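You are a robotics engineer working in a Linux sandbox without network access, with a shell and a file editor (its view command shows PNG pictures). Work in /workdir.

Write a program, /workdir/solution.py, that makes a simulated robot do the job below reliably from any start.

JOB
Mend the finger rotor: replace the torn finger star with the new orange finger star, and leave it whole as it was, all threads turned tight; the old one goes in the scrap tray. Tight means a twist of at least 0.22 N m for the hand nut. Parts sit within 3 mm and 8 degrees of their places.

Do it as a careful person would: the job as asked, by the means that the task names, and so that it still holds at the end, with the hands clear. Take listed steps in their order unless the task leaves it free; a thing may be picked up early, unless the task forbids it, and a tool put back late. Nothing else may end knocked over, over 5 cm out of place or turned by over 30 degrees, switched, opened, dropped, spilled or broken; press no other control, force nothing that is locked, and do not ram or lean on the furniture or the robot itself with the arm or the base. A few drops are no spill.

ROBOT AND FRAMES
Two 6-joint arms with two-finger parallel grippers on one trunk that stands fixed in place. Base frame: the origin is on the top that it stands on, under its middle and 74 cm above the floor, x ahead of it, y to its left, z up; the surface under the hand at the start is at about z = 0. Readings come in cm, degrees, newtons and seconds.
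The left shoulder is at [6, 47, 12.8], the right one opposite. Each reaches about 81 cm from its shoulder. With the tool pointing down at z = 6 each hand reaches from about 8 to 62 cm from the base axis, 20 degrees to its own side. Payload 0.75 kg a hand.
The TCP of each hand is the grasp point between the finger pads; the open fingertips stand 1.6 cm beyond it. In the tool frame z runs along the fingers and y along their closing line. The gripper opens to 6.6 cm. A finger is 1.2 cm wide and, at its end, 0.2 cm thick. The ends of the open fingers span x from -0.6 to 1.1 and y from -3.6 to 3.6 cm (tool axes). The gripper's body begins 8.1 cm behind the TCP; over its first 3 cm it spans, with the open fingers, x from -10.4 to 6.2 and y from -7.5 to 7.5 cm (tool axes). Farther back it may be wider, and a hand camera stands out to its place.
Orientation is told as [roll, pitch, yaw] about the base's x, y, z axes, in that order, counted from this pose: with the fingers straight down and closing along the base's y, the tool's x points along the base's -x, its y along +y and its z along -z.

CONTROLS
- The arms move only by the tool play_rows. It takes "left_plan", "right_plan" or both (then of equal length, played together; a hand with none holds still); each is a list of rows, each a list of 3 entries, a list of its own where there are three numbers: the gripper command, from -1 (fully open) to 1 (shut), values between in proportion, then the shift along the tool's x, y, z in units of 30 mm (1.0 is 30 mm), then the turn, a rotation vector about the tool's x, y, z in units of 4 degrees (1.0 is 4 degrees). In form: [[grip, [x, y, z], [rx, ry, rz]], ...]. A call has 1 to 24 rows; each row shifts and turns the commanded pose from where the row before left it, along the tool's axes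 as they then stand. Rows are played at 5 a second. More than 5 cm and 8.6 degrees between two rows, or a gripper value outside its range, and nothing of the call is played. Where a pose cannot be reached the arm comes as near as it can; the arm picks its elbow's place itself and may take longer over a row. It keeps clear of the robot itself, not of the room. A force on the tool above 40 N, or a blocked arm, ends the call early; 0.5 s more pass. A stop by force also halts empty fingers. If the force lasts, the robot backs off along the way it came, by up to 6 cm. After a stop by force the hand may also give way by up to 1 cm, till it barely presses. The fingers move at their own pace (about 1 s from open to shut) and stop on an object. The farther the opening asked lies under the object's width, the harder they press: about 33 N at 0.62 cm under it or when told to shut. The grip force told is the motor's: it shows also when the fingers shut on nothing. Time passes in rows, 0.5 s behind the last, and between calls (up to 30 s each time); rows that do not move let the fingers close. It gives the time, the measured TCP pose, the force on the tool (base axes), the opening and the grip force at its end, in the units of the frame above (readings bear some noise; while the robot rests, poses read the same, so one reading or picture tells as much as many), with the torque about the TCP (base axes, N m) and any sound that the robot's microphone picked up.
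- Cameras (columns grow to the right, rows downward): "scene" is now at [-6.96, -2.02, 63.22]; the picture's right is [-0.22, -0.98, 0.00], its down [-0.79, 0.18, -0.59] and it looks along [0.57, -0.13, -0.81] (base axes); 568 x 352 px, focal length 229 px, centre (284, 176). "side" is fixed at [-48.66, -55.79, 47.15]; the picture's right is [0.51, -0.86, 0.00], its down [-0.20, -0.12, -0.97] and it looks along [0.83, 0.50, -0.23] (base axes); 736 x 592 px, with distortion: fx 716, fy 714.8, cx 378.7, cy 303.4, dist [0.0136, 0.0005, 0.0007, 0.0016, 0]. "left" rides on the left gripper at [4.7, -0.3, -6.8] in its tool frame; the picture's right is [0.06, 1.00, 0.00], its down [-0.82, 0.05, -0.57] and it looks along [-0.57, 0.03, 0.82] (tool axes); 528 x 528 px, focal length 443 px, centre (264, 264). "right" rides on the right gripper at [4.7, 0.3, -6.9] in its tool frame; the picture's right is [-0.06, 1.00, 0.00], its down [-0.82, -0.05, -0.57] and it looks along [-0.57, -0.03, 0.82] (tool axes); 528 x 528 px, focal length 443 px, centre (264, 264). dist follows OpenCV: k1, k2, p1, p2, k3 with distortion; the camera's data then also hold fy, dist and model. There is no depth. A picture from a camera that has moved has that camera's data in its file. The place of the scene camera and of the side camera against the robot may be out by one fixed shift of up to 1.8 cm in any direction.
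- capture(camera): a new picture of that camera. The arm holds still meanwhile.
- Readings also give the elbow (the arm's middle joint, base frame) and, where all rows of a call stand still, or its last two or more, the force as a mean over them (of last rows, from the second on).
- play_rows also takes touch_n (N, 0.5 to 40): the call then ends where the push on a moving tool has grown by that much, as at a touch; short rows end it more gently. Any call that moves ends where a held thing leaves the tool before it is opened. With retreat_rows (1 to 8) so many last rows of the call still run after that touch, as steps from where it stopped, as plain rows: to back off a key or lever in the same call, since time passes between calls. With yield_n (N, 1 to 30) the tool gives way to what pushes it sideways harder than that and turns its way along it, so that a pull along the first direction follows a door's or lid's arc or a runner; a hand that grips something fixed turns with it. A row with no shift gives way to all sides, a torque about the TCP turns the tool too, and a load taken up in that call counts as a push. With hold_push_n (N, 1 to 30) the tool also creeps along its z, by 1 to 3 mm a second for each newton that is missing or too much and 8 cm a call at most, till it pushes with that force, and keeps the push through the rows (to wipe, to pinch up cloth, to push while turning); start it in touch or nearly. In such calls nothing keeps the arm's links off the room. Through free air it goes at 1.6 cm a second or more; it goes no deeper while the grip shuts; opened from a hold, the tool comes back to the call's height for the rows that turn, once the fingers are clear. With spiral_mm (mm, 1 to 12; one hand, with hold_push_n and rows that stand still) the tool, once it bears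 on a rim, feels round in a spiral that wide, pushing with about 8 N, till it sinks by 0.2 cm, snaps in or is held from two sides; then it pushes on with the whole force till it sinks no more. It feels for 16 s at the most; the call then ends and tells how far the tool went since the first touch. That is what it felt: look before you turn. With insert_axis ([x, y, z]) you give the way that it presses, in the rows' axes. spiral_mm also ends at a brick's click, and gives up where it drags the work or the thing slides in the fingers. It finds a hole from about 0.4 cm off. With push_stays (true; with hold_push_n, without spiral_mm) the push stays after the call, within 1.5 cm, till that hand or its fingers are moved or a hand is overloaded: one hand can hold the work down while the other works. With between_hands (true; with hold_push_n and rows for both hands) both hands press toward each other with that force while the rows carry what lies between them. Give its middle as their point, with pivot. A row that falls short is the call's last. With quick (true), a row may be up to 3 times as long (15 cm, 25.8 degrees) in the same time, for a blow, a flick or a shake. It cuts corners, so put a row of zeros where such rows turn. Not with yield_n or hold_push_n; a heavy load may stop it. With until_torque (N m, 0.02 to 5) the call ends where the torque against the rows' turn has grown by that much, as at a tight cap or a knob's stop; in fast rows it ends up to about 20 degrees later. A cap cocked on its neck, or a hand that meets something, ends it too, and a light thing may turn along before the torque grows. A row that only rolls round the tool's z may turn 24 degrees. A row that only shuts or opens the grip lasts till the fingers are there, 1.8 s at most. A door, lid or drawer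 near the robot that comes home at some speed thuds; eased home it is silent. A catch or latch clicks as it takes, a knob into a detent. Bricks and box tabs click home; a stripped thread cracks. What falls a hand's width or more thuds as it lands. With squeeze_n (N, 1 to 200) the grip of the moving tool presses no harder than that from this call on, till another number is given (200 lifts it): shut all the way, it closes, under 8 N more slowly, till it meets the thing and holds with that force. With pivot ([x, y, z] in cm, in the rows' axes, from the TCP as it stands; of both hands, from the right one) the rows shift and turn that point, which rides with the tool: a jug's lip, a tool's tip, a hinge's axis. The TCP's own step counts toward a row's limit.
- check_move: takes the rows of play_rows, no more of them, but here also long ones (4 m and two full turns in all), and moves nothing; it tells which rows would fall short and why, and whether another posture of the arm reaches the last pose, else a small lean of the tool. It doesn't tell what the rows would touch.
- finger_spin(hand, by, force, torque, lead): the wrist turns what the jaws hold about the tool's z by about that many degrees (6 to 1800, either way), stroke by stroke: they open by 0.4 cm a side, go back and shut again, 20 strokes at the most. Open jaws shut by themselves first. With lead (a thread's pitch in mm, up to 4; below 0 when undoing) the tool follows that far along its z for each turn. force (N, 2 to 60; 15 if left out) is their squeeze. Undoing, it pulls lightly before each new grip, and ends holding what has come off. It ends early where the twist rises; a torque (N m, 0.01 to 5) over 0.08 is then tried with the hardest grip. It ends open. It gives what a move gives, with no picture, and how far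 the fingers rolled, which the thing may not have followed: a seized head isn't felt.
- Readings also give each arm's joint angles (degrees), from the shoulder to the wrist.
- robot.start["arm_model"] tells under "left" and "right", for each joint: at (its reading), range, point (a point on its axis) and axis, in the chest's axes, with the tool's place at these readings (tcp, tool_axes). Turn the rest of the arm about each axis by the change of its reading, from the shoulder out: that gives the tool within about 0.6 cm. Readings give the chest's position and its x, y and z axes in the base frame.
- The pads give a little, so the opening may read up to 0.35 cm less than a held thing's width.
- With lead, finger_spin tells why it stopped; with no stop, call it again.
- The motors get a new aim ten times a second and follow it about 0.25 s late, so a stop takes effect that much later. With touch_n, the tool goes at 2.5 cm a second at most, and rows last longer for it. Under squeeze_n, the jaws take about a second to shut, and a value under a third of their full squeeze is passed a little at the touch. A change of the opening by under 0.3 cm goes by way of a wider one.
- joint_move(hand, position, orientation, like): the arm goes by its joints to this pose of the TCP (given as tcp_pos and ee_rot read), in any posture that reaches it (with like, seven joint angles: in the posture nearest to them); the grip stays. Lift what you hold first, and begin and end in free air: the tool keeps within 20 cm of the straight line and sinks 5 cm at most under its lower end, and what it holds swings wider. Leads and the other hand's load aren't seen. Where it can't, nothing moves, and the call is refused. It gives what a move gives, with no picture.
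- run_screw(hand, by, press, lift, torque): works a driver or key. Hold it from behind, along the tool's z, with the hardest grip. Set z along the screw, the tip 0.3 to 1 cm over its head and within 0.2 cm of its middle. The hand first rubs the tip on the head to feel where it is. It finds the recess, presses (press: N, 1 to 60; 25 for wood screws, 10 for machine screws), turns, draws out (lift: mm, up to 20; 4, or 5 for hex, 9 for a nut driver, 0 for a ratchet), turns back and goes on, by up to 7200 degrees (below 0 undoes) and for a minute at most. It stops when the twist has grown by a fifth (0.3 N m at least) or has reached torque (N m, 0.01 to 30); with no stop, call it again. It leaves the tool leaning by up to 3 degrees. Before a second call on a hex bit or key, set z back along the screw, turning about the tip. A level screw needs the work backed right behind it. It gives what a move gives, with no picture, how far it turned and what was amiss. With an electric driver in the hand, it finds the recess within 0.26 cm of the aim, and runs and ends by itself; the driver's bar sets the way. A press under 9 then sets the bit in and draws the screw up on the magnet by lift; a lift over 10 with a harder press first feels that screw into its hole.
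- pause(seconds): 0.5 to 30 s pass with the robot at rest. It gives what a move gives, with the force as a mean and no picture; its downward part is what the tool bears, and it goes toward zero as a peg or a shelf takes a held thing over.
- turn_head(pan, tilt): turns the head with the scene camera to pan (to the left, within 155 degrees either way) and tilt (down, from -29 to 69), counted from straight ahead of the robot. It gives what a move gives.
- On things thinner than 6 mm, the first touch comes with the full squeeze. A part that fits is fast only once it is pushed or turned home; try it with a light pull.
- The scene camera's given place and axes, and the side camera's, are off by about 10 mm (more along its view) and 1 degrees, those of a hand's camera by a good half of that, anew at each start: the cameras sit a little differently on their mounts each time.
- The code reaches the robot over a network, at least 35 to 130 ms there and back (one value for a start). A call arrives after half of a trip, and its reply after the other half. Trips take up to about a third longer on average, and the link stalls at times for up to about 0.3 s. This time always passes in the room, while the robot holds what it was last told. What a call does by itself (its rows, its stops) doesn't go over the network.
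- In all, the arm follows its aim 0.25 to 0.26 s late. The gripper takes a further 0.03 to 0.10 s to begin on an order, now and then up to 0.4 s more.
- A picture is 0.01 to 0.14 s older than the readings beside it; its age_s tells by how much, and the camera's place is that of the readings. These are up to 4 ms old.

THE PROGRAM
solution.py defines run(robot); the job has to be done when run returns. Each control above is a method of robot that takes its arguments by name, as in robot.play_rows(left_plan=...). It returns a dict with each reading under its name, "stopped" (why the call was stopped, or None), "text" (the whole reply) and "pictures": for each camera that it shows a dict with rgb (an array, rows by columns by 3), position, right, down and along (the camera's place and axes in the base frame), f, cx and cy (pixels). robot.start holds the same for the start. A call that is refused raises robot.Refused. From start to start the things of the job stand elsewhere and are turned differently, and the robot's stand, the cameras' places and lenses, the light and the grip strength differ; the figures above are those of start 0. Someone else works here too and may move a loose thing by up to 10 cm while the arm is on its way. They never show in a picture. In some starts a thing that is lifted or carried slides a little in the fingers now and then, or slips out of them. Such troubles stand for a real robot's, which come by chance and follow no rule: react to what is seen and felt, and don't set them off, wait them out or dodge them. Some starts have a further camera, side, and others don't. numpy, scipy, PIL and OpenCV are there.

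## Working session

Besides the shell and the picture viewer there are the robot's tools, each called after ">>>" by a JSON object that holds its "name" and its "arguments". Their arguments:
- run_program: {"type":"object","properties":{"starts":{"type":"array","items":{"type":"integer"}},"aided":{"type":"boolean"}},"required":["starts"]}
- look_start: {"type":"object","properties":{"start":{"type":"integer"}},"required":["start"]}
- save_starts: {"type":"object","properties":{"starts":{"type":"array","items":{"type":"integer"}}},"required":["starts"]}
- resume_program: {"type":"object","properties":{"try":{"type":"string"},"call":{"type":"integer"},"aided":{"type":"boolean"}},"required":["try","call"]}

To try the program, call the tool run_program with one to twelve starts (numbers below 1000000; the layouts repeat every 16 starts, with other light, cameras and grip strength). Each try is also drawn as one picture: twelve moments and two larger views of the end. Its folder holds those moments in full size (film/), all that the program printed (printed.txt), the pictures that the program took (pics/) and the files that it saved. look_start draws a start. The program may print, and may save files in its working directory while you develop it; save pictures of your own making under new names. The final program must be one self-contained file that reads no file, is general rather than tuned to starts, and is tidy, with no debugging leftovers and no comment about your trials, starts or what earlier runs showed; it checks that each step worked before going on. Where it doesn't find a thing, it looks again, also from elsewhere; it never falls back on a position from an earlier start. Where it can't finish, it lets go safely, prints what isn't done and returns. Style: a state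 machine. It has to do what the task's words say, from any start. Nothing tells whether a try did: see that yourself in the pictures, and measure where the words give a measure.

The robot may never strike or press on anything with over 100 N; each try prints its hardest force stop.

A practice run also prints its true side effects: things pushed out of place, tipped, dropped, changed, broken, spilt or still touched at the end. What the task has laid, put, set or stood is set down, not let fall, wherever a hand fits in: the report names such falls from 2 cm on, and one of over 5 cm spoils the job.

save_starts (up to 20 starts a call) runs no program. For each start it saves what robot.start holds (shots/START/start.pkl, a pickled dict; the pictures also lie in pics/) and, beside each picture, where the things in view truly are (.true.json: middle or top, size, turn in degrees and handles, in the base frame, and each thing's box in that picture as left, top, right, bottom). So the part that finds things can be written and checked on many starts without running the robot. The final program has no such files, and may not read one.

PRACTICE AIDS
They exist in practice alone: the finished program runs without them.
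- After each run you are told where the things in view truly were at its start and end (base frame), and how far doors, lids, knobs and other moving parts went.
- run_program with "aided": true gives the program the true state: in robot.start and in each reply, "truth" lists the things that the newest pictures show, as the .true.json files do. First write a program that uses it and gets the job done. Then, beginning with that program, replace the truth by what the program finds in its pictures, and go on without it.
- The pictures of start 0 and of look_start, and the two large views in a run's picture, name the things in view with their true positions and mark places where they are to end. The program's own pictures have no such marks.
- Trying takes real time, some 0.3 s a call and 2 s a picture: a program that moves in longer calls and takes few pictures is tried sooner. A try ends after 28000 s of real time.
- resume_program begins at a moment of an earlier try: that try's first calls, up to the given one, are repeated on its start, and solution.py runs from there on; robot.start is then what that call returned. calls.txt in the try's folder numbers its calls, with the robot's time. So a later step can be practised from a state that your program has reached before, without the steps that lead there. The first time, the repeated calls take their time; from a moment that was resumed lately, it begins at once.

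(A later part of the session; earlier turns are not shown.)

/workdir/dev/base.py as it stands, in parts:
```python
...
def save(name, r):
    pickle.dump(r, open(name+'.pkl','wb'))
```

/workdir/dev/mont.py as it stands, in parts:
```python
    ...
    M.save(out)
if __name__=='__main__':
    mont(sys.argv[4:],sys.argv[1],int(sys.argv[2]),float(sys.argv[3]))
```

View /workdir/v/a.png

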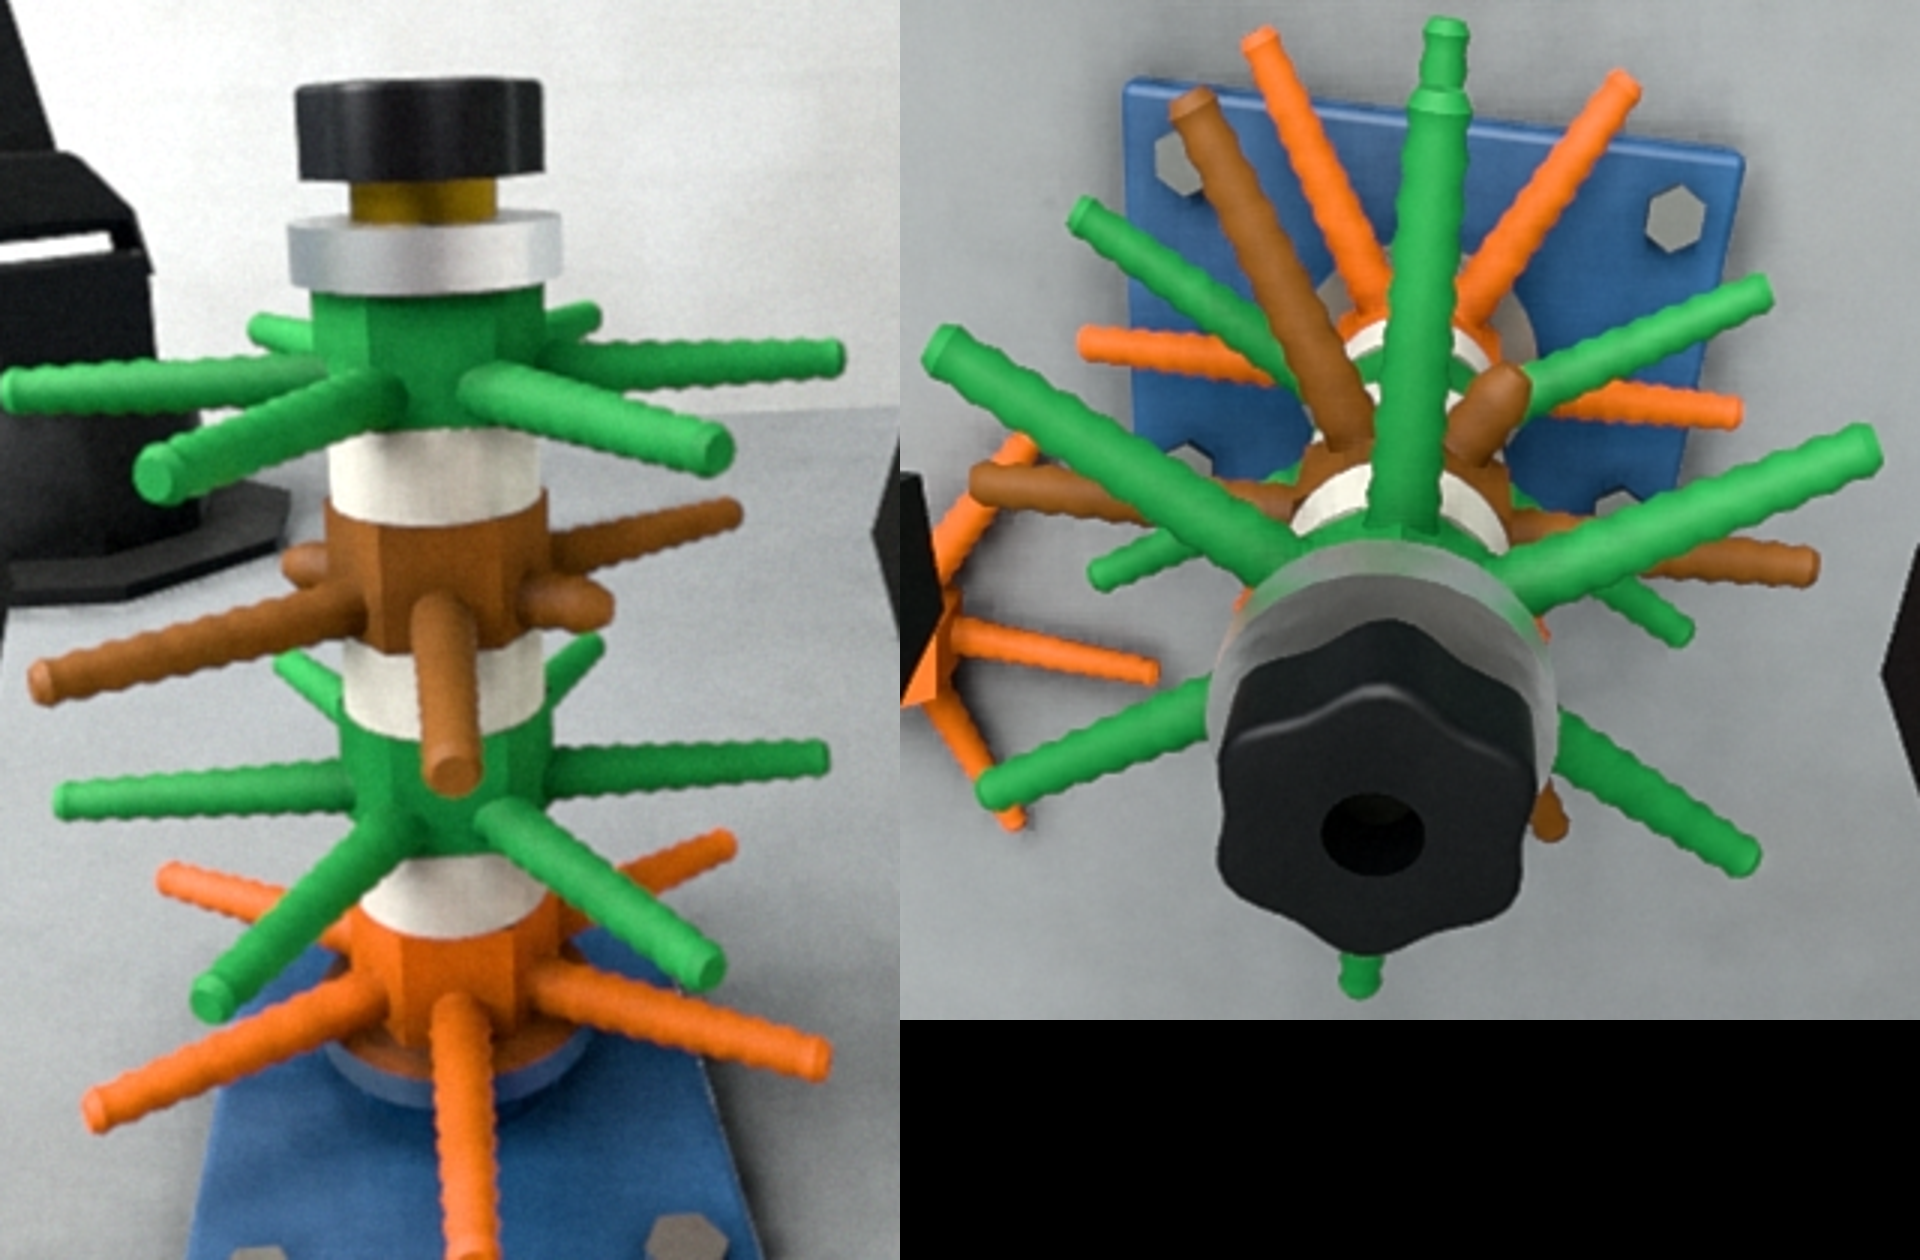

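View /workdir/v/b.png

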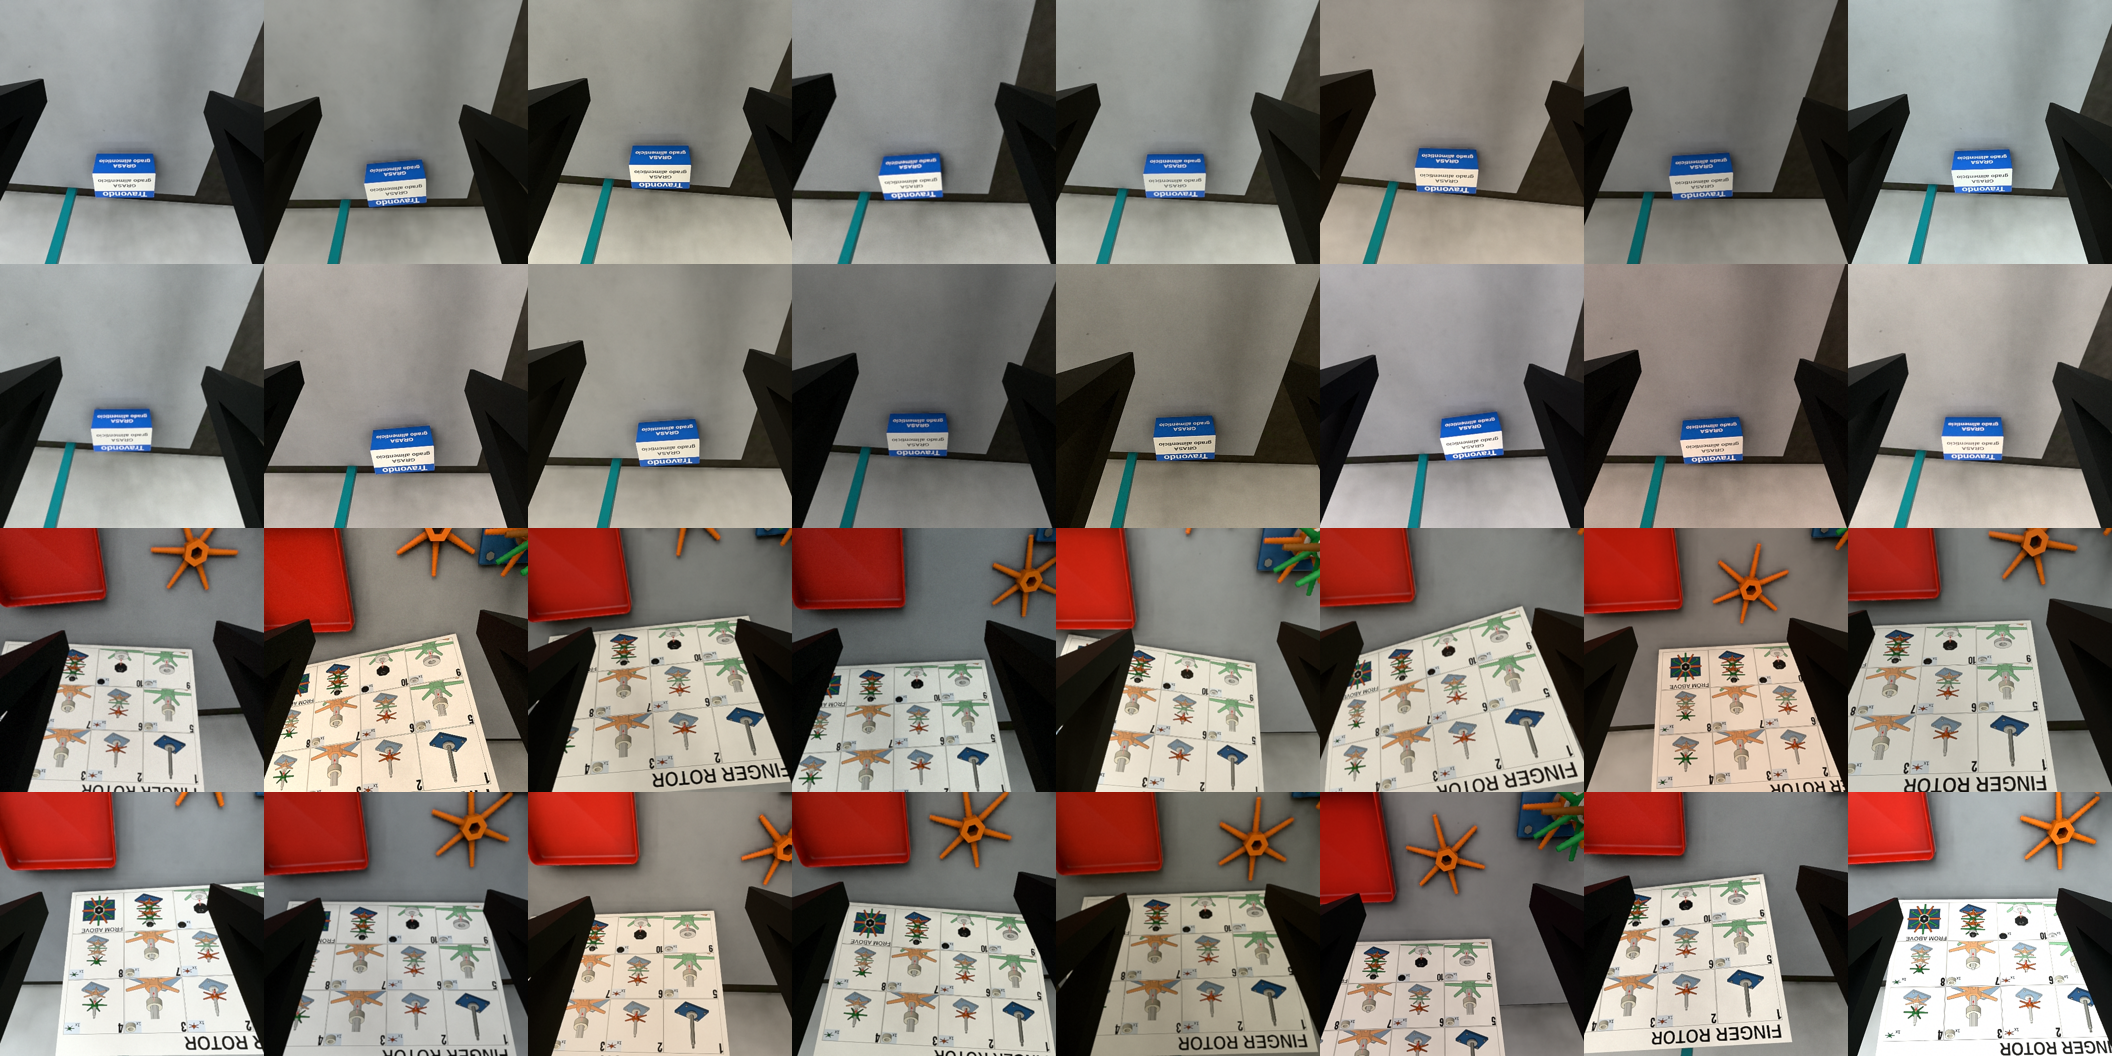

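```bash
cd /workdir; cat > dev/vis0.py <<'EOF'
import numpy as np, cv2
from scipy.spatial.transform import Rotation as Rot

def pose(p=(0,0,0), R=None):
    T=np.eye(4); T[:3,3]=p
    if R is not None: T[:3,:3]=R
    return T
def inv(T): return pose(-T[:3,:3].T@T[:3,3], T[:3,:3].T)
def apply(T,X): return np.asarray(X)@T[:3,:3].T+T[:3,3]
def rotz(d): return Rot.from_euler('z',d,degrees=True).as_matrix()
def unit(v): return v/np.maximum(np.linalg.norm(v,axis=-1,keepdims=True),1e-9)
def twist(x,pivot):
    R=Rot.from_rotvec(x[3:]).as_matrix(); return pose(pivot+x[:3]-R@pivot,R)

ANY,GREEN,WARM,BLUE,RED,DARK,PALE=range(7)

class Picture:
    def __init__(s,shot):
        s.f,s.cx,s.cy=shot['f'],shot['cx'],shot['cy']
        s.T=pose(shot['position'],Rot.from_matrix(np.array([shot['right'],shot['down'],shot['along']]).T).as_matrix())
        im=shot['rgb'].astype(np.float32); s.raw=shot['rgb']
        flat=im[::4,::4].reshape(-1,3); top=flat.max(1)
        grey=flat[(top>50)&(top<245)&(top-flat.min(1)<0.25*top)]
        white=np.median(grey,0) if len(grey)>100 else np.full(3,140.0)
        s.im=cv2.GaussianBlur(im/white.astype(np.float32),(0,0),0.7)
        h,sat,v=cv2.split(cv2.cvtColor(s.im,cv2.COLOR_RGB2HSV))
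        t=np.zeros(h.shape,np.uint8)
        t[(sat<0.3)&(v>=0.5)]=PALE
        t[(v<0.5)&(sat*v<0.12)]=DARK
        vivid=(sat>0.4)&(sat*v>=0.12)
        t[vivid&(h>95)&(h<165)]=GREEN
        t[vivid&(h>=11)&(h<42)]=WARM
        t[vivid&(h>190)&(h<240)]=BLUE
        t[vivid&((h<11)|(h>345))]=RED
        s.tint=t; s.hue=h; s.h,s.w=t.shape
    def pixels(s,Xc): return Xc[...,:2]/np.maximum(Xc[...,2:],0.5)*s.f+[s.cx-0.5,s.cy-0.5]

class Rod:
    def __init__(s,ang,z,r0,r1,w0,w1,tint,tip=True):
        s.u=np.array([np.cos(np.radians(ang)),np.sin(np.radians(ang)),0]); s.z=np.array([0,0,z])
        s.r0,s.r1,s.w0,s.w1,s.tint,s.tip=r0,r1,w0,w1,tint,tip
    def edges(s,eye):
        r=np.linspace(s.r0+0.6,s.r1-0.35,max(2,int((s.r1-s.r0)/0.33)))
        C=s.z+r[:,None]*s.u; w=np.interp(r,[s.r0,s.r1],[s.w0,s.w1])[:,None]
        side=unit(np.cross(s.u,C[0]-eye))
        P=[C+w*side,C-w*side]; O=[np.tile(side,(len(r),1)),np.tile(-side,(len(r),1))]; G=[np.tile(s.u,(2*len(r),1))]
        if s.tip:
            E=s.z+s.r1*s.u; v=unit(E-eye); out=unit(s.u-(s.u@v)*v); up=np.cross(s.u,side); up*=np.sign(up@out)
            c=[E+up*GEO['tipw'],E-GEO['tipl']*s.u+up*s.w1]
            e=max(c,key=lambda p:(p-E)@out)
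            P.append(np.tile(e,(3,1))); O.append(np.tile(out,(3,1))); G.append(np.tile(side,(3,1)))
        P=np.vstack(P); return P,np.vstack(G),np.vstack(O),np.full(len(P),s.tint)
    def hides(s,eye,P):
        d=P-eye; L=np.linalg.norm(d,axis=1); d=d/L[:,None]; o=eye-s.z
        b=d@s.u; r=np.clip(((o@s.u)-b*(d@o))/np.maximum(1-b*b,1e-6),s.r0,s.r1-0.2)
        Q=r[:,None]*s.u-o; t=(Q*d).sum(1)
        gap=np.linalg.norm(Q-t[:,None]*d,axis=1)
        return (gap<np.interp(r,[s.r0,s.r1],[s.w0,s.w1])+0.1)&(t<L-0.1)

def hexagon(af): 
    a=np.radians(np.arange(6)*60.0); return af/np.sqrt(3)*np.c_[np.cos(a),np.sin(a)]
def circle(r,n=48,lobe=0.0):
    a=np.radians(np.arange(n)*360.0/n); return (r+lobe*np.cos(6*a))[:,None]*np.c_[np.cos(a),np.sin(a)]
def rect(a,b): return np.array([[a,b],[-a,b],[-a,-b],[a,-b]])/2.0

class Prism:
    def __init__(s,outline,z0,z1,tint,bore=None,crease=False,centre=(0,0),foot=True):
        s.o,s.z0,s.z1,s.tint,s.bore,s.crease,s.foot=outline+centre,z0,z1,tint,bore,crease,foot
        hull=s.o if len(outline)<=8 else circle(np.linalg.norm(outline,axis=1).mean(),16)+centre
        e=np.roll(hull,-1,0)-hull; n=unit(np.c_[e[:,1],-e[:,0]])
        s.N=np.vstack([np.c_[n,np.zeros(len(n))],[0,0,1],[0,0,-1]]); s.D=np.r_[(n*hull).sum(1),z1,-z0]
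    @staticmethod
    def rim(o):
        e=np.roll(o,-1,0)-o; L=np.linalg.norm(e,axis=1)
        if len(o)>8:
            t=unit(np.roll(o,-1,0)-np.roll(o,1,0)); return o,t,np.c_[t[:,1],-t[:,0]]
        n=np.maximum(2,np.minimum(L/0.3,20)).astype(int); i=np.repeat(np.arange(len(o)),n)
        u=np.concatenate([np.linspace(0.15,0.85,k) for k in n]); t=unit(e)[i]
        return o[i]+u[:,None]*e[i],t,np.c_[t[:,1],-t[:,0]]
    def edges(s,eye):
        P,G,O,K=[],[],[],[]
        def add(p,g,o,k):
            P.append(p);G.append(np.broadcast_to(g,p.shape));O.append(np.broadcast_to(o,p.shape));K.append(np.full(len(p),k))
        lift=lambda a,z:np.c_[a,np.full(len(a),z)]
        p,t,n=s.rim(s.o); front=((eye[:2]-p)*n).sum(1)>0
        for z,sg in ((s.z1,1),(s.z0,-1)):
            if sg<0 and not s.foot: continue
            seen=(eye[2]-z)*sg>0; k=front!=seen
            add(lift(p[k],z),lift(t[k],0),lift(n[k],sg),s.tint)
            if seen and s.crease: add(lift(p[front],z),lift(t[front],0),lift(n[front],0),ANY)
            if seen and s.bore is not None:
                b,bt,bn=s.rim(s.bore); add(lift(b,z),lift(bt,0),lift(-bn,0),ANY)
        e=np.roll(s.o,-1,0)-s.o; f=((eye[:2]-s.o)*np.c_[e[:,1],-e[:,0]]).sum(1)>0
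        zs=np.linspace(s.z0+0.2,s.z1-0.2,max(2,int((s.z1-s.z0)/0.4)))
        for c in s.o[f!=np.roll(f,1)]:
            add(np.c_[np.tile(c,(len(zs),1)),zs],[0,0,1.0],np.r_[unit(c-s.o.mean(0)),0],s.tint)
        return np.vstack(P),np.vstack(G),np.vstack(O),np.concatenate(K)
    def hides(s,eye,P):
        num=s.D-0.02-s.N@eye; den=(P-eye)@s.N.T; den=np.where(np.abs(den)<1e-9,1e-9,den); t=num/den
        return np.maximum(np.where(den<0,t,0).max(1),0)<np.where(den>0,t,1).min(1).clip(max=1)

GEO=dict(hub=3.5,bore=1.66,w0=0.58,w1=0.41,tipw=0.28,tipl=0.2,reach=7.5,stub=3.6,px=11.0,py=14.0,ph=1.0,bx=4.0,by=5.5,bh=0.5,baf=1.5,
         nut=1.95,lobe=0.15,nz0=0.8,nz1=2.3,nbore=0.62,collar=1.25,ring=2.4,sp=1.9,spb=1.0,rb=1.0,fl=2.6,shaft=1.6,sz=18.0,stud=0.6,stz=20.0)
def star(tint,first,short=()):
    g=GEO
    return [Prism(hexagon(g['hub']),0,2.4,tint,hexagon(g['bore']))]+[
        Rod(first+60*k,1.2,1.8,g['stub'],g['w0'],0.45,tint,False) if k in short else Rod(first+60*k,1.2,1.8,g['reach'],g['w0'],g['w1'],tint) for k in range(6)]
def parts():
    g=GEO
    return dict(orange=star(WARM,30),green=star(GREEN,0),torn=star(WARM,30,(2,5)),
        spacer=[Prism(circle(g['sp']),0,1.6,PALE,circle(g['spb'],24))],
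        ring=[Prism(circle(g['ring']),0,1.0,ANY,circle(g['rb'],24),crease=True)],
        nut=[Prism(circle(g['nut'],72,g['lobe']),g['nz0'],g['nz1'],DARK,circle(g['nbore'],16)),Prism(circle(g['collar'],24),0,g['nz0'],ANY)],
        plate=[Prism(rect(g['px'],g['py']),0,g['ph'],BLUE,foot=True)]+[Prism(hexagon(g['baf']),g['ph'],g['ph']+g['bh'],ANY,centre=(a*g['bx'],b*g['by'])) for a in (-1,1) for b in (-1,1)],
        shaft=[Prism(hexagon(g['shaft']),3,g['sz'],ANY,crease=True),Prism(circle(g['stud'],24),g['sz'],g['stz'],ANY,crease=True)])
STACK=[('orange',3.0),('spacer',5.4),('green',7.0),('spacer',9.4),('torn',11.0),('spacer',13.4),('green',15.0),('ring',17.4),('nut',18.4)]
def rotor(n=9,shaft=False):
    P=parts(); return [(P['plate'],pose())]+[(P[k],pose((0,0,z))) for k,z in STACK[:n]]+([(P['shaft'],pose())] if shaft else [])

def outline(items,eye,blockers=(),cull=True):
    out=[]; own=[]; shapes=[]
    for part,T in list(items)+list(blockers):
        for sh in part: shapes.append((sh,T,inv(T)))
    n=sum(len(p) for p,_ in items)
    for i,(sh,T,Ti) in enumerate(shapes[:n]):
        P,G,O,K=sh.edges(apply(Ti,eye)); R=T[:3,:3]
        out.append((apply(T,P),G@R.T,O@R.T,K)); own.append(np.full(len(P),i))
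    P,G,O,K=[np.concatenate(a) for a in zip(*out)]; own=np.concatenate(own)
    keep=np.ones(len(P),bool)
    for i,(sh,T,Ti) in enumerate(shapes):
        keep&=~(sh.hides(apply(Ti,eye),apply(Ti,P))&(own!=i))
    return P[keep],G[keep],O[keep],K[keep],own[keep]

def search(pic,Xc,Gc,Oc,K,reach):
    uv=pic.pixels(Xc); t=unit(pic.pixels(Xc+0.01*Gc)-uv); n=np.c_[t[:,1],-t[:,0]]
    n*=np.sign(((pic.pixels(Xc+0.01*Oc)-uv)*n).sum(1))[:,None]
    s=np.arange(-reach-3,reach+4.0)
    grid=(uv[:,None]+s[None,:,None]*n[:,None]).astype(np.float32)
    prof=sum(cv2.remap(pic.im,grid+(k*t[:,None]).astype(np.float32),None,cv2.INTER_LINEAR,borderMode=cv2.BORDER_REPLICATE) for k in (-1,0,1))/3
    tint=cv2.remap(pic.tint,grid,None,cv2.INTER_NEAREST,borderMode=cv2.BORDER_REPLICATE)
    g=np.linalg.norm(prof[:,2:]-prof[:,:-2],axis=2)
    mid=g[:,2:-2]; peak=(mid>=g[:,1:-3])&(mid>=g[:,3:-1])
    inner,outer=tint[:,:-6],tint[:,6:]; k=K[:,None]
    fits=np.where(k==ANY,0.6,(inner==k)*np.where(outer==k,0.25,1.0))
    score=peak*fits*np.minimum(mid,0.35)*np.exp(-0.5*(s[3:-3]/reach)**2)
    j=score.argmax(1); i=np.arange(len(j)); a,b,c=g[i,j+1],g[i,j+2],g[i,j+3]
    off=s[j+3]+0.5*(a-c)/np.minimum(a-2*b+c,-1e-6)
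    inside=(uv>4).all(1)&(uv<[pic.w-5,pic.h-5]).all(1)&(Xc[:,2]>2)
    w=np.clip(score[i,j]/0.2,0,1)*inside*(b>0.04)
    return uv,n,off,w,inside

def jac(pic,Xc,n,Rwc,X,pivot):
    z=Xc[:,2:]; d=np.c_[n,-(n*Xc[:,:2]).sum(1)/z[:,0]]*pic.f/z@Rwc.T
    return np.c_[d,np.cross(X-pivot,d)]

def fit(pic,cam,items,T,pivot,sigma,reaches=(12,8,5,3,2,2),blockers=()):
    """T: pose of the group in the world; cam: pose of the camera."""
    x=np.zeros(6); ci=inv(cam); prior=np.diag(1/np.square(sigma))
    for reach in reaches:
        Tn=twist(x,pivot)@T
        P,G,O,K,own=outline([(p,Tn@t) for p,t in items],cam[:3,3],blockers)
        Xc=apply(ci,P); uv,n,off,w,inside=search(pic,Xc,G@cam[:3,:3],O@cam[:3,:3],K,reach)
        J=jac(pic,Xc,n,cam[:3,:3],P,pivot+x[:3]); dx=np.zeros(6)
        for c in (reach,reach/2,max(0.6,reach/4),max(0.6,reach/4)):
            r=off-J@dx; ww=w/(1+(r/c)**2)**2/ (1.5**2)
            H=J.T@(J*ww[:,None])+prior; dx=np.linalg.solve(H,J.T@(ww*off)-prior@x)
        x=np.r_[x[:3]+dx[:3],(Rot.from_rotvec(dx[3:])*Rot.from_rotvec(x[3:])).as_rotvec()]
    r=off-J@dx; good=(w>0.15)&(np.abs(r)<1.2)
    return twist(x,pivot)@T,good.sum()/max(1,inside.sum()),np.linalg.inv(H),dict(uv=uv,n=n,off=off,w=w,inside=inside,good=good,own=own,r=r,P=P,K=K)

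def coarse(pic,cam,items,T,span=70,step=5):
    """Turn the camera so that the coloured fingers fall on their colours."""
    best=None; ci=inv(cam); pts=[];K=[]
    for part,t in items:
        for sh in part:
            if isinstance(sh,Rod):
                r=np.linspace(sh.r0+0.7,sh.r1-0.2,8); pts.append(apply(T@t,sh.z+r[:,None]*sh.u)); K+= [sh.tint]*8
    X=apply(ci,np.vstack(pts)); K=np.array(K)
    maps=np.zeros((7,pic.h,pic.w),np.float32)
    for k in set(K): maps[k]=cv2.GaussianBlur((pic.tint==k).astype(np.float32),(0,0),3)
    a=np.arange(-span,span+1,step)/pic.f
    rv=np.array([(p,q,r) for p in a for q in a for r in np.radians([-6,-3,0,3,6])])
    Rs=Rot.from_rotvec(rv).as_matrix()
    uv=np.rint(pic.pixels(np.einsum('kij,nj->kni',Rs,X))).astype(int)
    ok=(uv>=0).all(2)&(uv[...,0]<pic.w)&(uv[...,1]<pic.h)
    sc=(maps[K,uv[...,1].clip(0,pic.h-1),uv[...,0].clip(0,pic.w-1)]*ok).sum(1)
    return cam@pose(R=Rs[sc.argmax()])@ci@T

def draw(pic,info,scale=2):
    im=cv2.resize(pic.raw,None,fx=scale,fy=scale,interpolation=cv2.INTER_CUBIC)
    for uv,g,ins in zip(info['uv'],info['good'],info['inside']):
        if ins: cv2.circle(im,tuple(np.rint(((uv+0.5)*scale-0.5)*16).astype(int).tolist()),20,(0,255,255) if g else (255,0,255),-1,cv2.LINE_AA,4)
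    return im
EOF
cat > dev/t1.py <<'EOF'
import sys,pickle,time; sys.path.insert(0,'dev')
from vis0 import *
from PIL import Image
np.set_printoptions(precision=2,suppress=True,linewidth=200)
names=['b0']+['c%d'%i for i in range(8)]+['d0','d1','d2']
ims=[];res={}
for nm in names:
    r=pickle.load(open(f'runs/003_start0/{nm}.pkl','rb')); side,shot=list(r['pictures'].items())[0]
    t=time.time(); pic=Picture(shot); items=rotor(); T0=pose((23.5,5,0))
    T=coarse(pic,pic.T,items,T0)
    T,q,C,info=fit(pic,pic.T,items,T,np.array([23.5,5,17.]),[1,1,1,.1,.1,.1],(20,14,10,8,6,4,3,2,2))
    cam=T0@inv(T)@pic.T
    print(nm,'q %.2f'%q,'dpos',cam[:3,3]-pic.T[:3,3],'drot',np.degrees(Rot.from_matrix(cam[:3,:3]@pic.T[:3,:3].T).as_rotvec()),'sd',np.sqrt(np.diag(C))*[10,10,10,57,57,57],'%.1fs'%(time.time()-t))
    ims.append(draw(pic,info)); res[nm]=(shot,cam)
pickle.dump(res,open('v/cams0.pkl','wb'))
Image.fromarray(np.vstack([np.hstack([ims[1],ims[7]]),np.hstack([ims[9],ims[11]])])).save('v/a.png')
EOF
python3 dev/t1.py
```

```text
b0 q 0.60 dpos [ 0.27  0.18 -0.17] drot [-0.34 -0.48  2.39] sd [0.14 0.09 0.59 0.12 0.09 0.13] 0.5s
c0 q 0.52 dpos [0.22 0.28 0.32] drot [-0.47 -0.57  2.31] sd [0.12 0.1  0.42 0.1  0.1  0.1 ] 0.4s
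c1 q 0.45 dpos [ 0.33  0.19 -0.22] drot [-0.27 -0.69  2.3 ] sd [0.11 0.07 0.31 0.1  0.09 0.1 ] 0.3s
c2 q 0.57 dpos [ 0.12  0.28 -0.17] drot [ 0.45 -0.55  2.38] sd [0.09 0.14 0.47 0.1  0.12 0.1 ] 0.3s
c3 q 0.50 dpos [-0.23  0.21  0.37] drot [ 0.68 -0.91  2.35] sd [0.11 0.12 0.46 0.11 0.13 0.11] 0.4s
c4 q 0.49 dpos [ 0.33 -0.15  0.43] drot [0.06 0.22 1.95] sd [0.09 0.11 0.38 0.1  0.09 0.08] 0.4s
c5 q 0.53 dpos [ 0.13 -0.26  0.41] drot [0.53 0.49 2.27] sd [0.14 0.12 0.49 0.1  0.12 0.11] 0.3s
c6 q 0.55 dpos [0.24 0.24 0.32] drot [-0.47 -0.45  2.26] sd [0.21 0.13 0.34 0.1  0.11 0.1 ] 0.5s
c7 q 0.54 dpos [0.3  0.23 0.31] drot [-0.41 -0.38  2.25] sd [0.27 0.13 0.38 0.09 0.12 0.11] 0.4s
d0 q 0.51 dpos [ 0.03 -0.09  0.81] drot [ 0.18 -1.54 -1.46] sd [0.15 0.55 0.45 0.15 0.11 0.14] 0.4s
d1 q 0.49 dpos [ 0.08 -0.4   0.49] drot [ 0.25 -1.   -1.55] sd [0.13 0.42 0.21 0.12 0.09 0.13] 0.4s
d2 q 0.51 dpos [ 0.08 -0.62  0.32] drot [-0.06 -0.51 -1.64] sd [0.14 0.52 0.2  0.14 0.09 0.12] 0.3s
```

View /workdir/v/a.png

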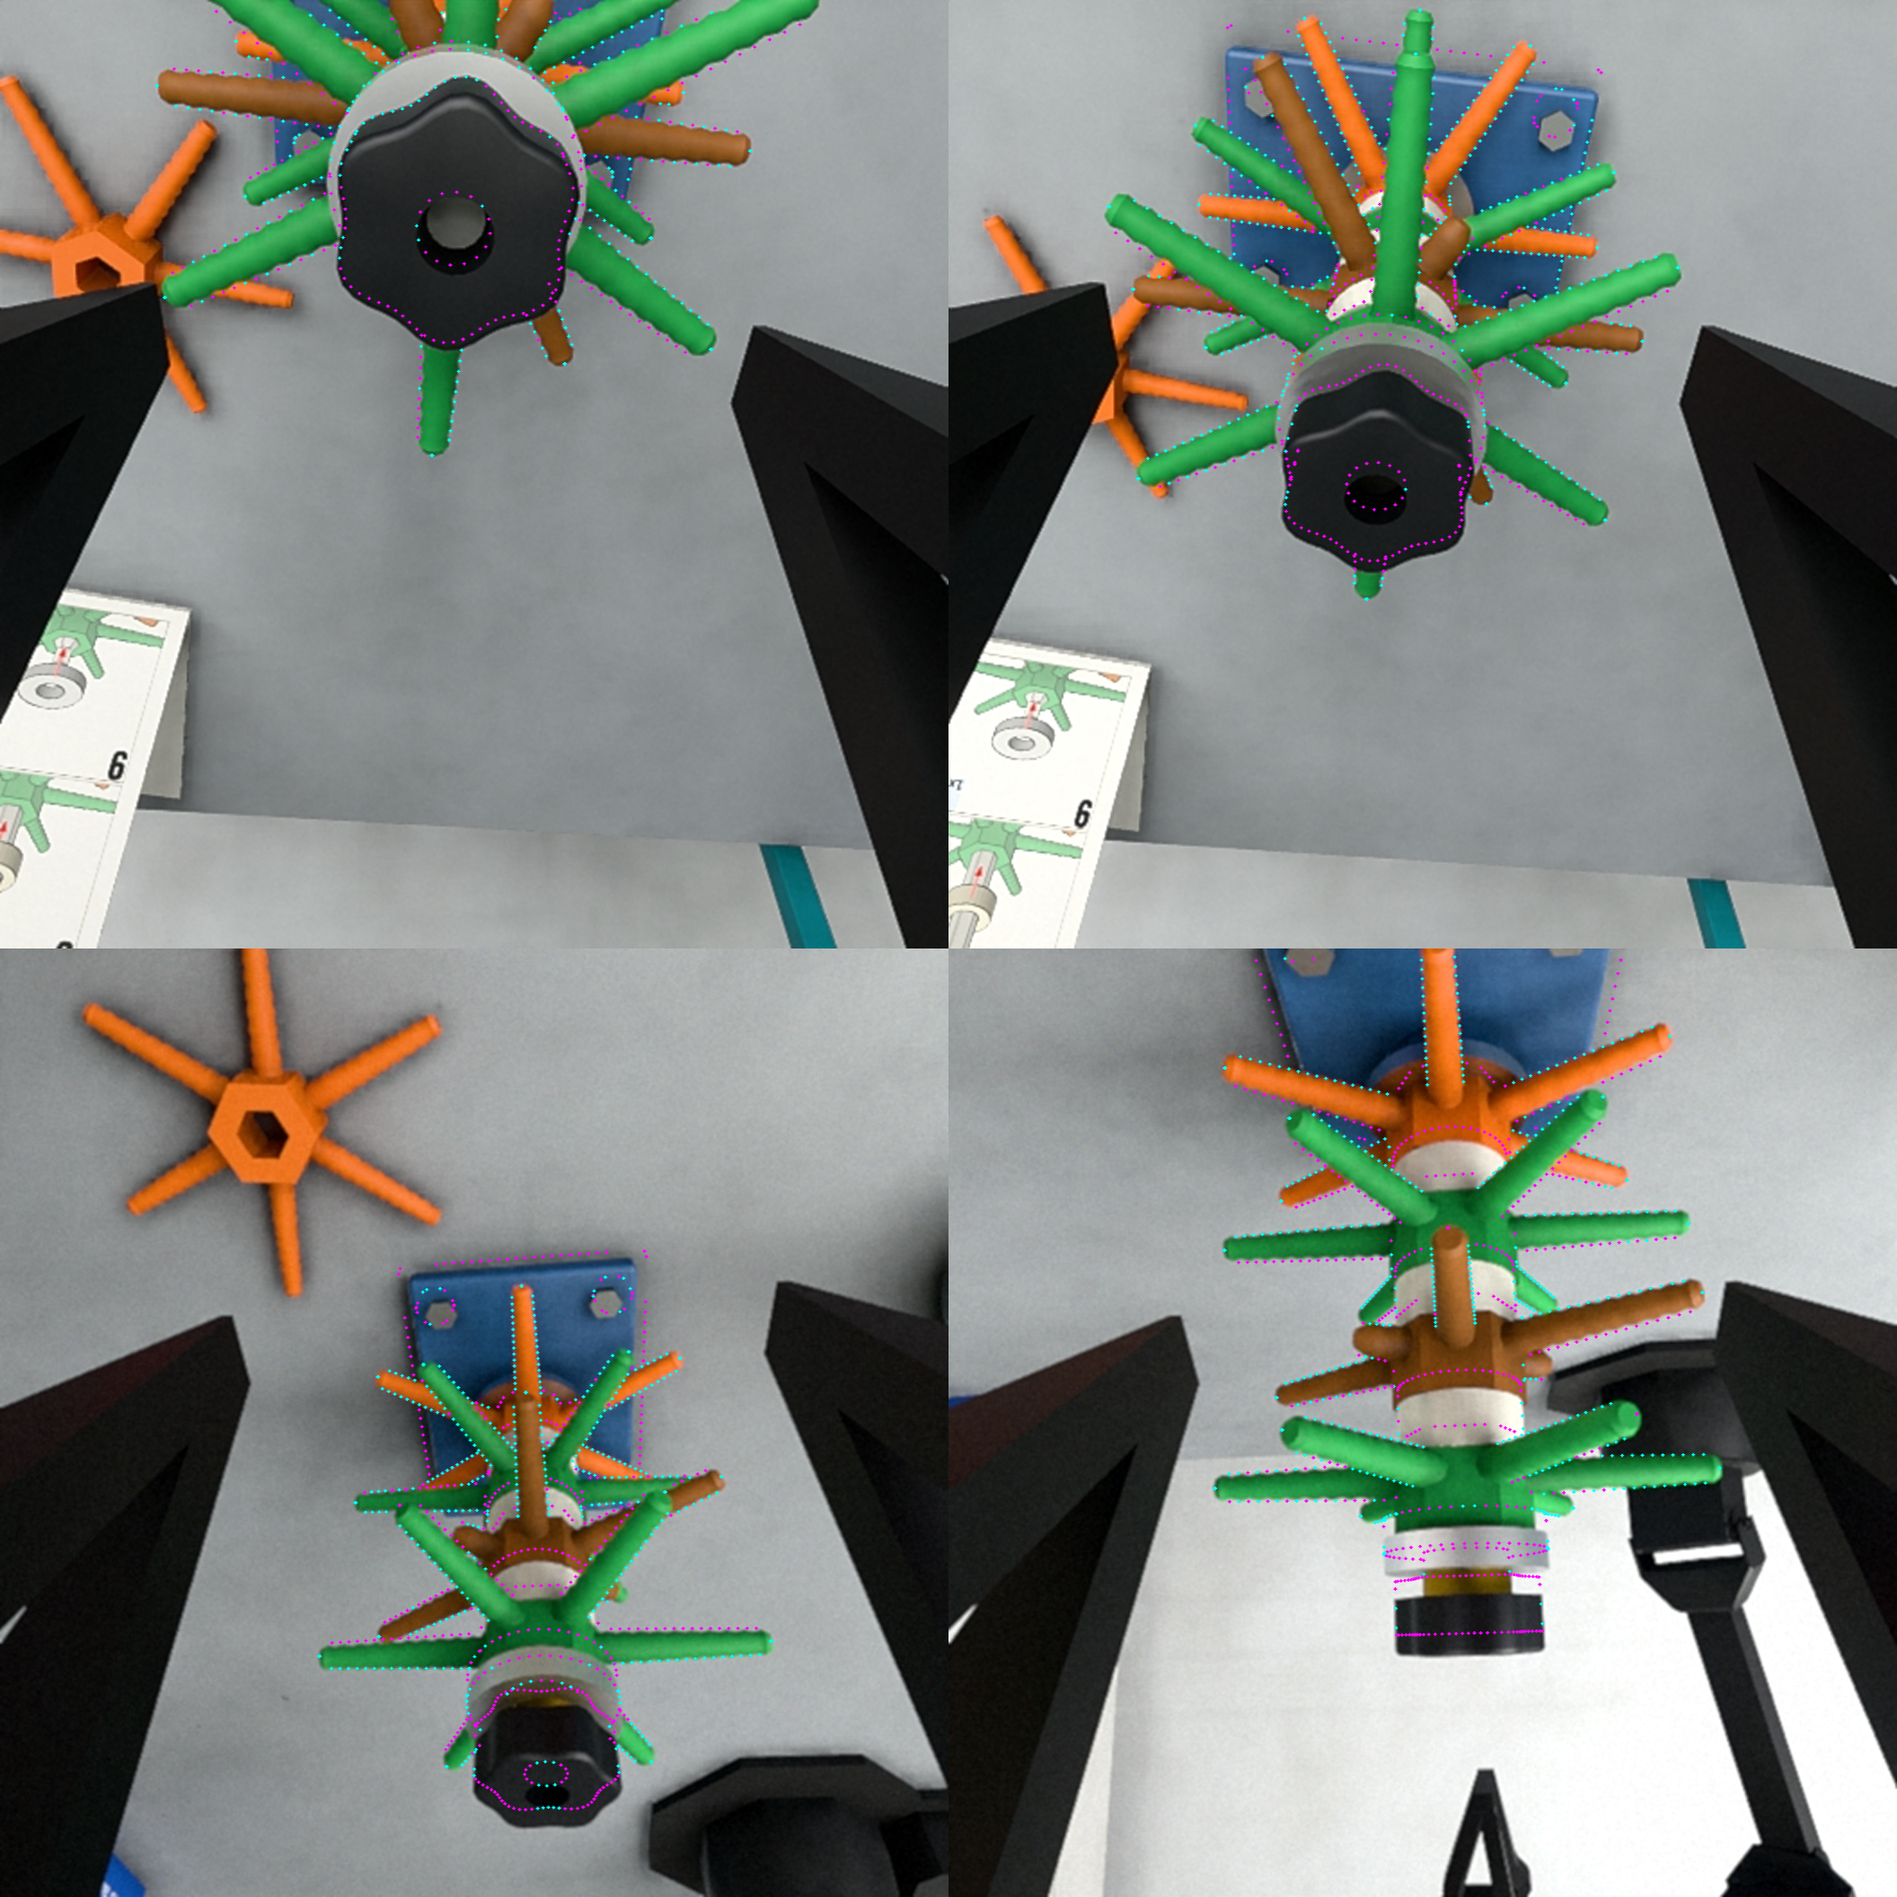

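```bash
cd /workdir; sed -i 's/first+60\*k,1.2,/first+60*k,g["fz"],/g; s/^GEO=dict(/GEO=dict(fz=0.65,/; s/px=11.0,py=14.0/px=10.0,py=14.0/; s/bx=4.0/bx=3.7/' dev/vis0.py
cat > dev/bundle.py <<'EOF'
import sys,pickle,time; sys.path.insert(0,'dev')
from vis0 import *
import vis0
from PIL import Image
np.set_printoptions(precision=3,suppress=True,linewidth=200)
def raw(items,eye):
    out=[]
    for part,T in items:
        for sh in part:
            out.append(apply(T,sh.edges(apply(inv(T),eye))[0]))
    return out
def bundle(views,keys,reaches=(8,6,4,3,2,2,2)):
    # views: list of [pic, cam, builder]
    for reach in reaches:
        n=len(keys); H=np.eye(n)*4; b=np.zeros(n); tot=0;ss=0
        for v in views:
            pic,cam,build=v; items=build()
            T,q,C,info=fit(pic,cam,items,pose(),np.array([0,0,12.]),[1,1,1,.1,.1,.1],(reach,max(2,reach//2),reach))
            cam=v[1]=inv(T)@cam; eye=cam[:3,3]; ci=inv(cam)
            P,G,O,K,own=outline(items,eye); Xc=apply(ci,P)
            uv,nn,off,w,inside=search(pic,Xc,G@cam[:3,:3],O@cam[:3,:3],K,reach)
            J=jac(pic,Xc,nn,cam[:3,:3],P,np.array([0,0,12.]))
            base=raw(items,eye)
            idx=np.array([np.argmin(np.abs(base[o]-p).sum(1)) for o,p in zip(own,P)])
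            Jg=np.zeros((len(P),n))
            for j,k in enumerate(keys):
                GEO[k]+=1e-4; new=raw(build(),eye); GEO[k]-=1e-4
                for o in set(own):
                    m=own==o
                    if new[o].shape==base[o].shape:
                        d=(new[o]-base[o])[idx[m]]/1e-4; d[np.abs(d).max(1)>5]=0
                        Jg[m,j]=(J[m,:3]*d).sum(1)
            c=max(0.8,reach/2); ww=w/(1+(off/c)**2)**2
            A=J.T@(J*ww[:,None])+np.eye(6)*1e-3; B=J.T@(Jg*ww[:,None])
            H+=Jg.T@(Jg*ww[:,None])-B.T@np.linalg.solve(A,B); b+=Jg.T@(ww*off)-B.T@np.linalg.solve(A,J.T@(ww*off))
            tot+=ww.sum(); ss+=(ww*off**2).sum()
        d=np.linalg.solve(H,b)
        for k,x in zip(keys,d): GEO[k]+=x
        print(reach,'rms %.2f'%np.sqrt(ss/tot),'w',int(tot))
    sd=np.sqrt(np.diag(np.linalg.inv(H)))
    print(', '.join('%s=%.3f(%.3f)'%(k,GEO[k],s) for k,s in zip(keys,sd)))
if __name__=='__main__':
    res=pickle.load(open('v/cams0.pkl','rb')); views=[]
    for nm,(shot,cam) in res.items():
        views.append([Picture(shot),pose((-23.5,-5,-0.55))@cam,rotor])
    bundle(views,'fz hub w0 w1 tipw tipl reach px py ph bx by bh baf nut lobe nz0 nz1 nbore collar ring sp'.split(),(10,8,6,6,4,3,2,2,2))
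    ims=[]
    for (nm,(shot,_)),(pic,cam,b) in zip(res.items(),views):
        T,q,C,info=fit(pic,cam,b(),pose(),np.array([0,0,12.]),[1,1,1,.1,.1,.1],(2,2)); cam=pose((23.5,5,0))@inv(T)@cam
        print(nm,'q %.2f'%q,'dpos',cam[:3,3]-pic.T[:3,3],'drot',np.degrees(Rot.from_matrix(cam[:3,:3]@pic.T[:3,:3].T).as_rotvec()))
        ims.append(draw(pic,info))
    Image.fromarray(np.vstack([np.hstack([ims[2][:700],ims[7][:700]]),np.hstack([ims[10],ims[11]])])).save('v/a.png')
EOF
python3 dev/bundle.py
```

```text
10 rms 1.08 w 6120
8 rms 0.57 w 6588
6 rms 0.47 w 6503
6 rms 0.47 w 6511
4 rms 0.40 w 6272
3 rms 0.36 w 6006
2 rms 0.31 w 5454
2 rms 0.30 w 5478
2 rms 0.30 w 5496
fz=0.629(0.005), hub=3.598(0.014), w0=0.529(0.002), w1=0.362(0.002), tipw=0.285(0.012), tipl=0.193(0.500), reach=7.495(0.008), px=9.807(0.019), py=13.684(0.020), ph=1.606(0.032), bx=3.603(0.008), by=5.503(0.009), bh=0.158(0.045), baf=1.185(0.015), nut=1.980(0.003), lobe=0.133(0.002), nz0=0.709(0.007), nz1=2.176(0.008), nbore=0.626(0.006), collar=1.267(0.017), ring=2.394(0.004), sp=1.915(0.006)
b0 q 0.95 dpos [ 0.401  0.182 -0.185] drot [-0.342 -0.036  2.45 ]
c0 q 0.94 dpos [ 0.41   0.198 -0.181] drot [-0.299 -0.064  2.336]
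c1 q 0.90 dpos [ 0.422  0.193 -0.193] drot [-0.296 -0.036  2.308]
c2 q 0.93 dpos [ 0.081  0.447 -0.181] drot [-0.236 -0.696  2.352]
c3 q 0.90 dpos [-0.226  0.378 -0.159] drot [ 0.238 -0.935  2.348]
c4 q 0.91 dpos [ 0.356 -0.225 -0.144] drot [0.221 0.344 2.333]
c5 q 0.86 dpos [-0.038 -0.385 -0.137] drot [0.849 0.107 2.316]
c6 q 0.94 dpos [ 0.404  0.184 -0.188] drot [-0.352 -0.101  2.304]
c7 q 0.91 dpos [ 0.412  0.201 -0.184] drot [-0.376 -0.13   2.318]
d0 q 0.90 dpos [ 0.034 -0.188  0.038] drot [ 0.505 -1.492 -1.507]
d1 q 0.90 dpos [ 0.076 -0.377 -0.071] drot [ 0.306 -1.031 -1.518]
d2 q 0.90 dpos [ 0.103 -0.505 -0.237] drot [-0.127 -0.516 -1.586]
```

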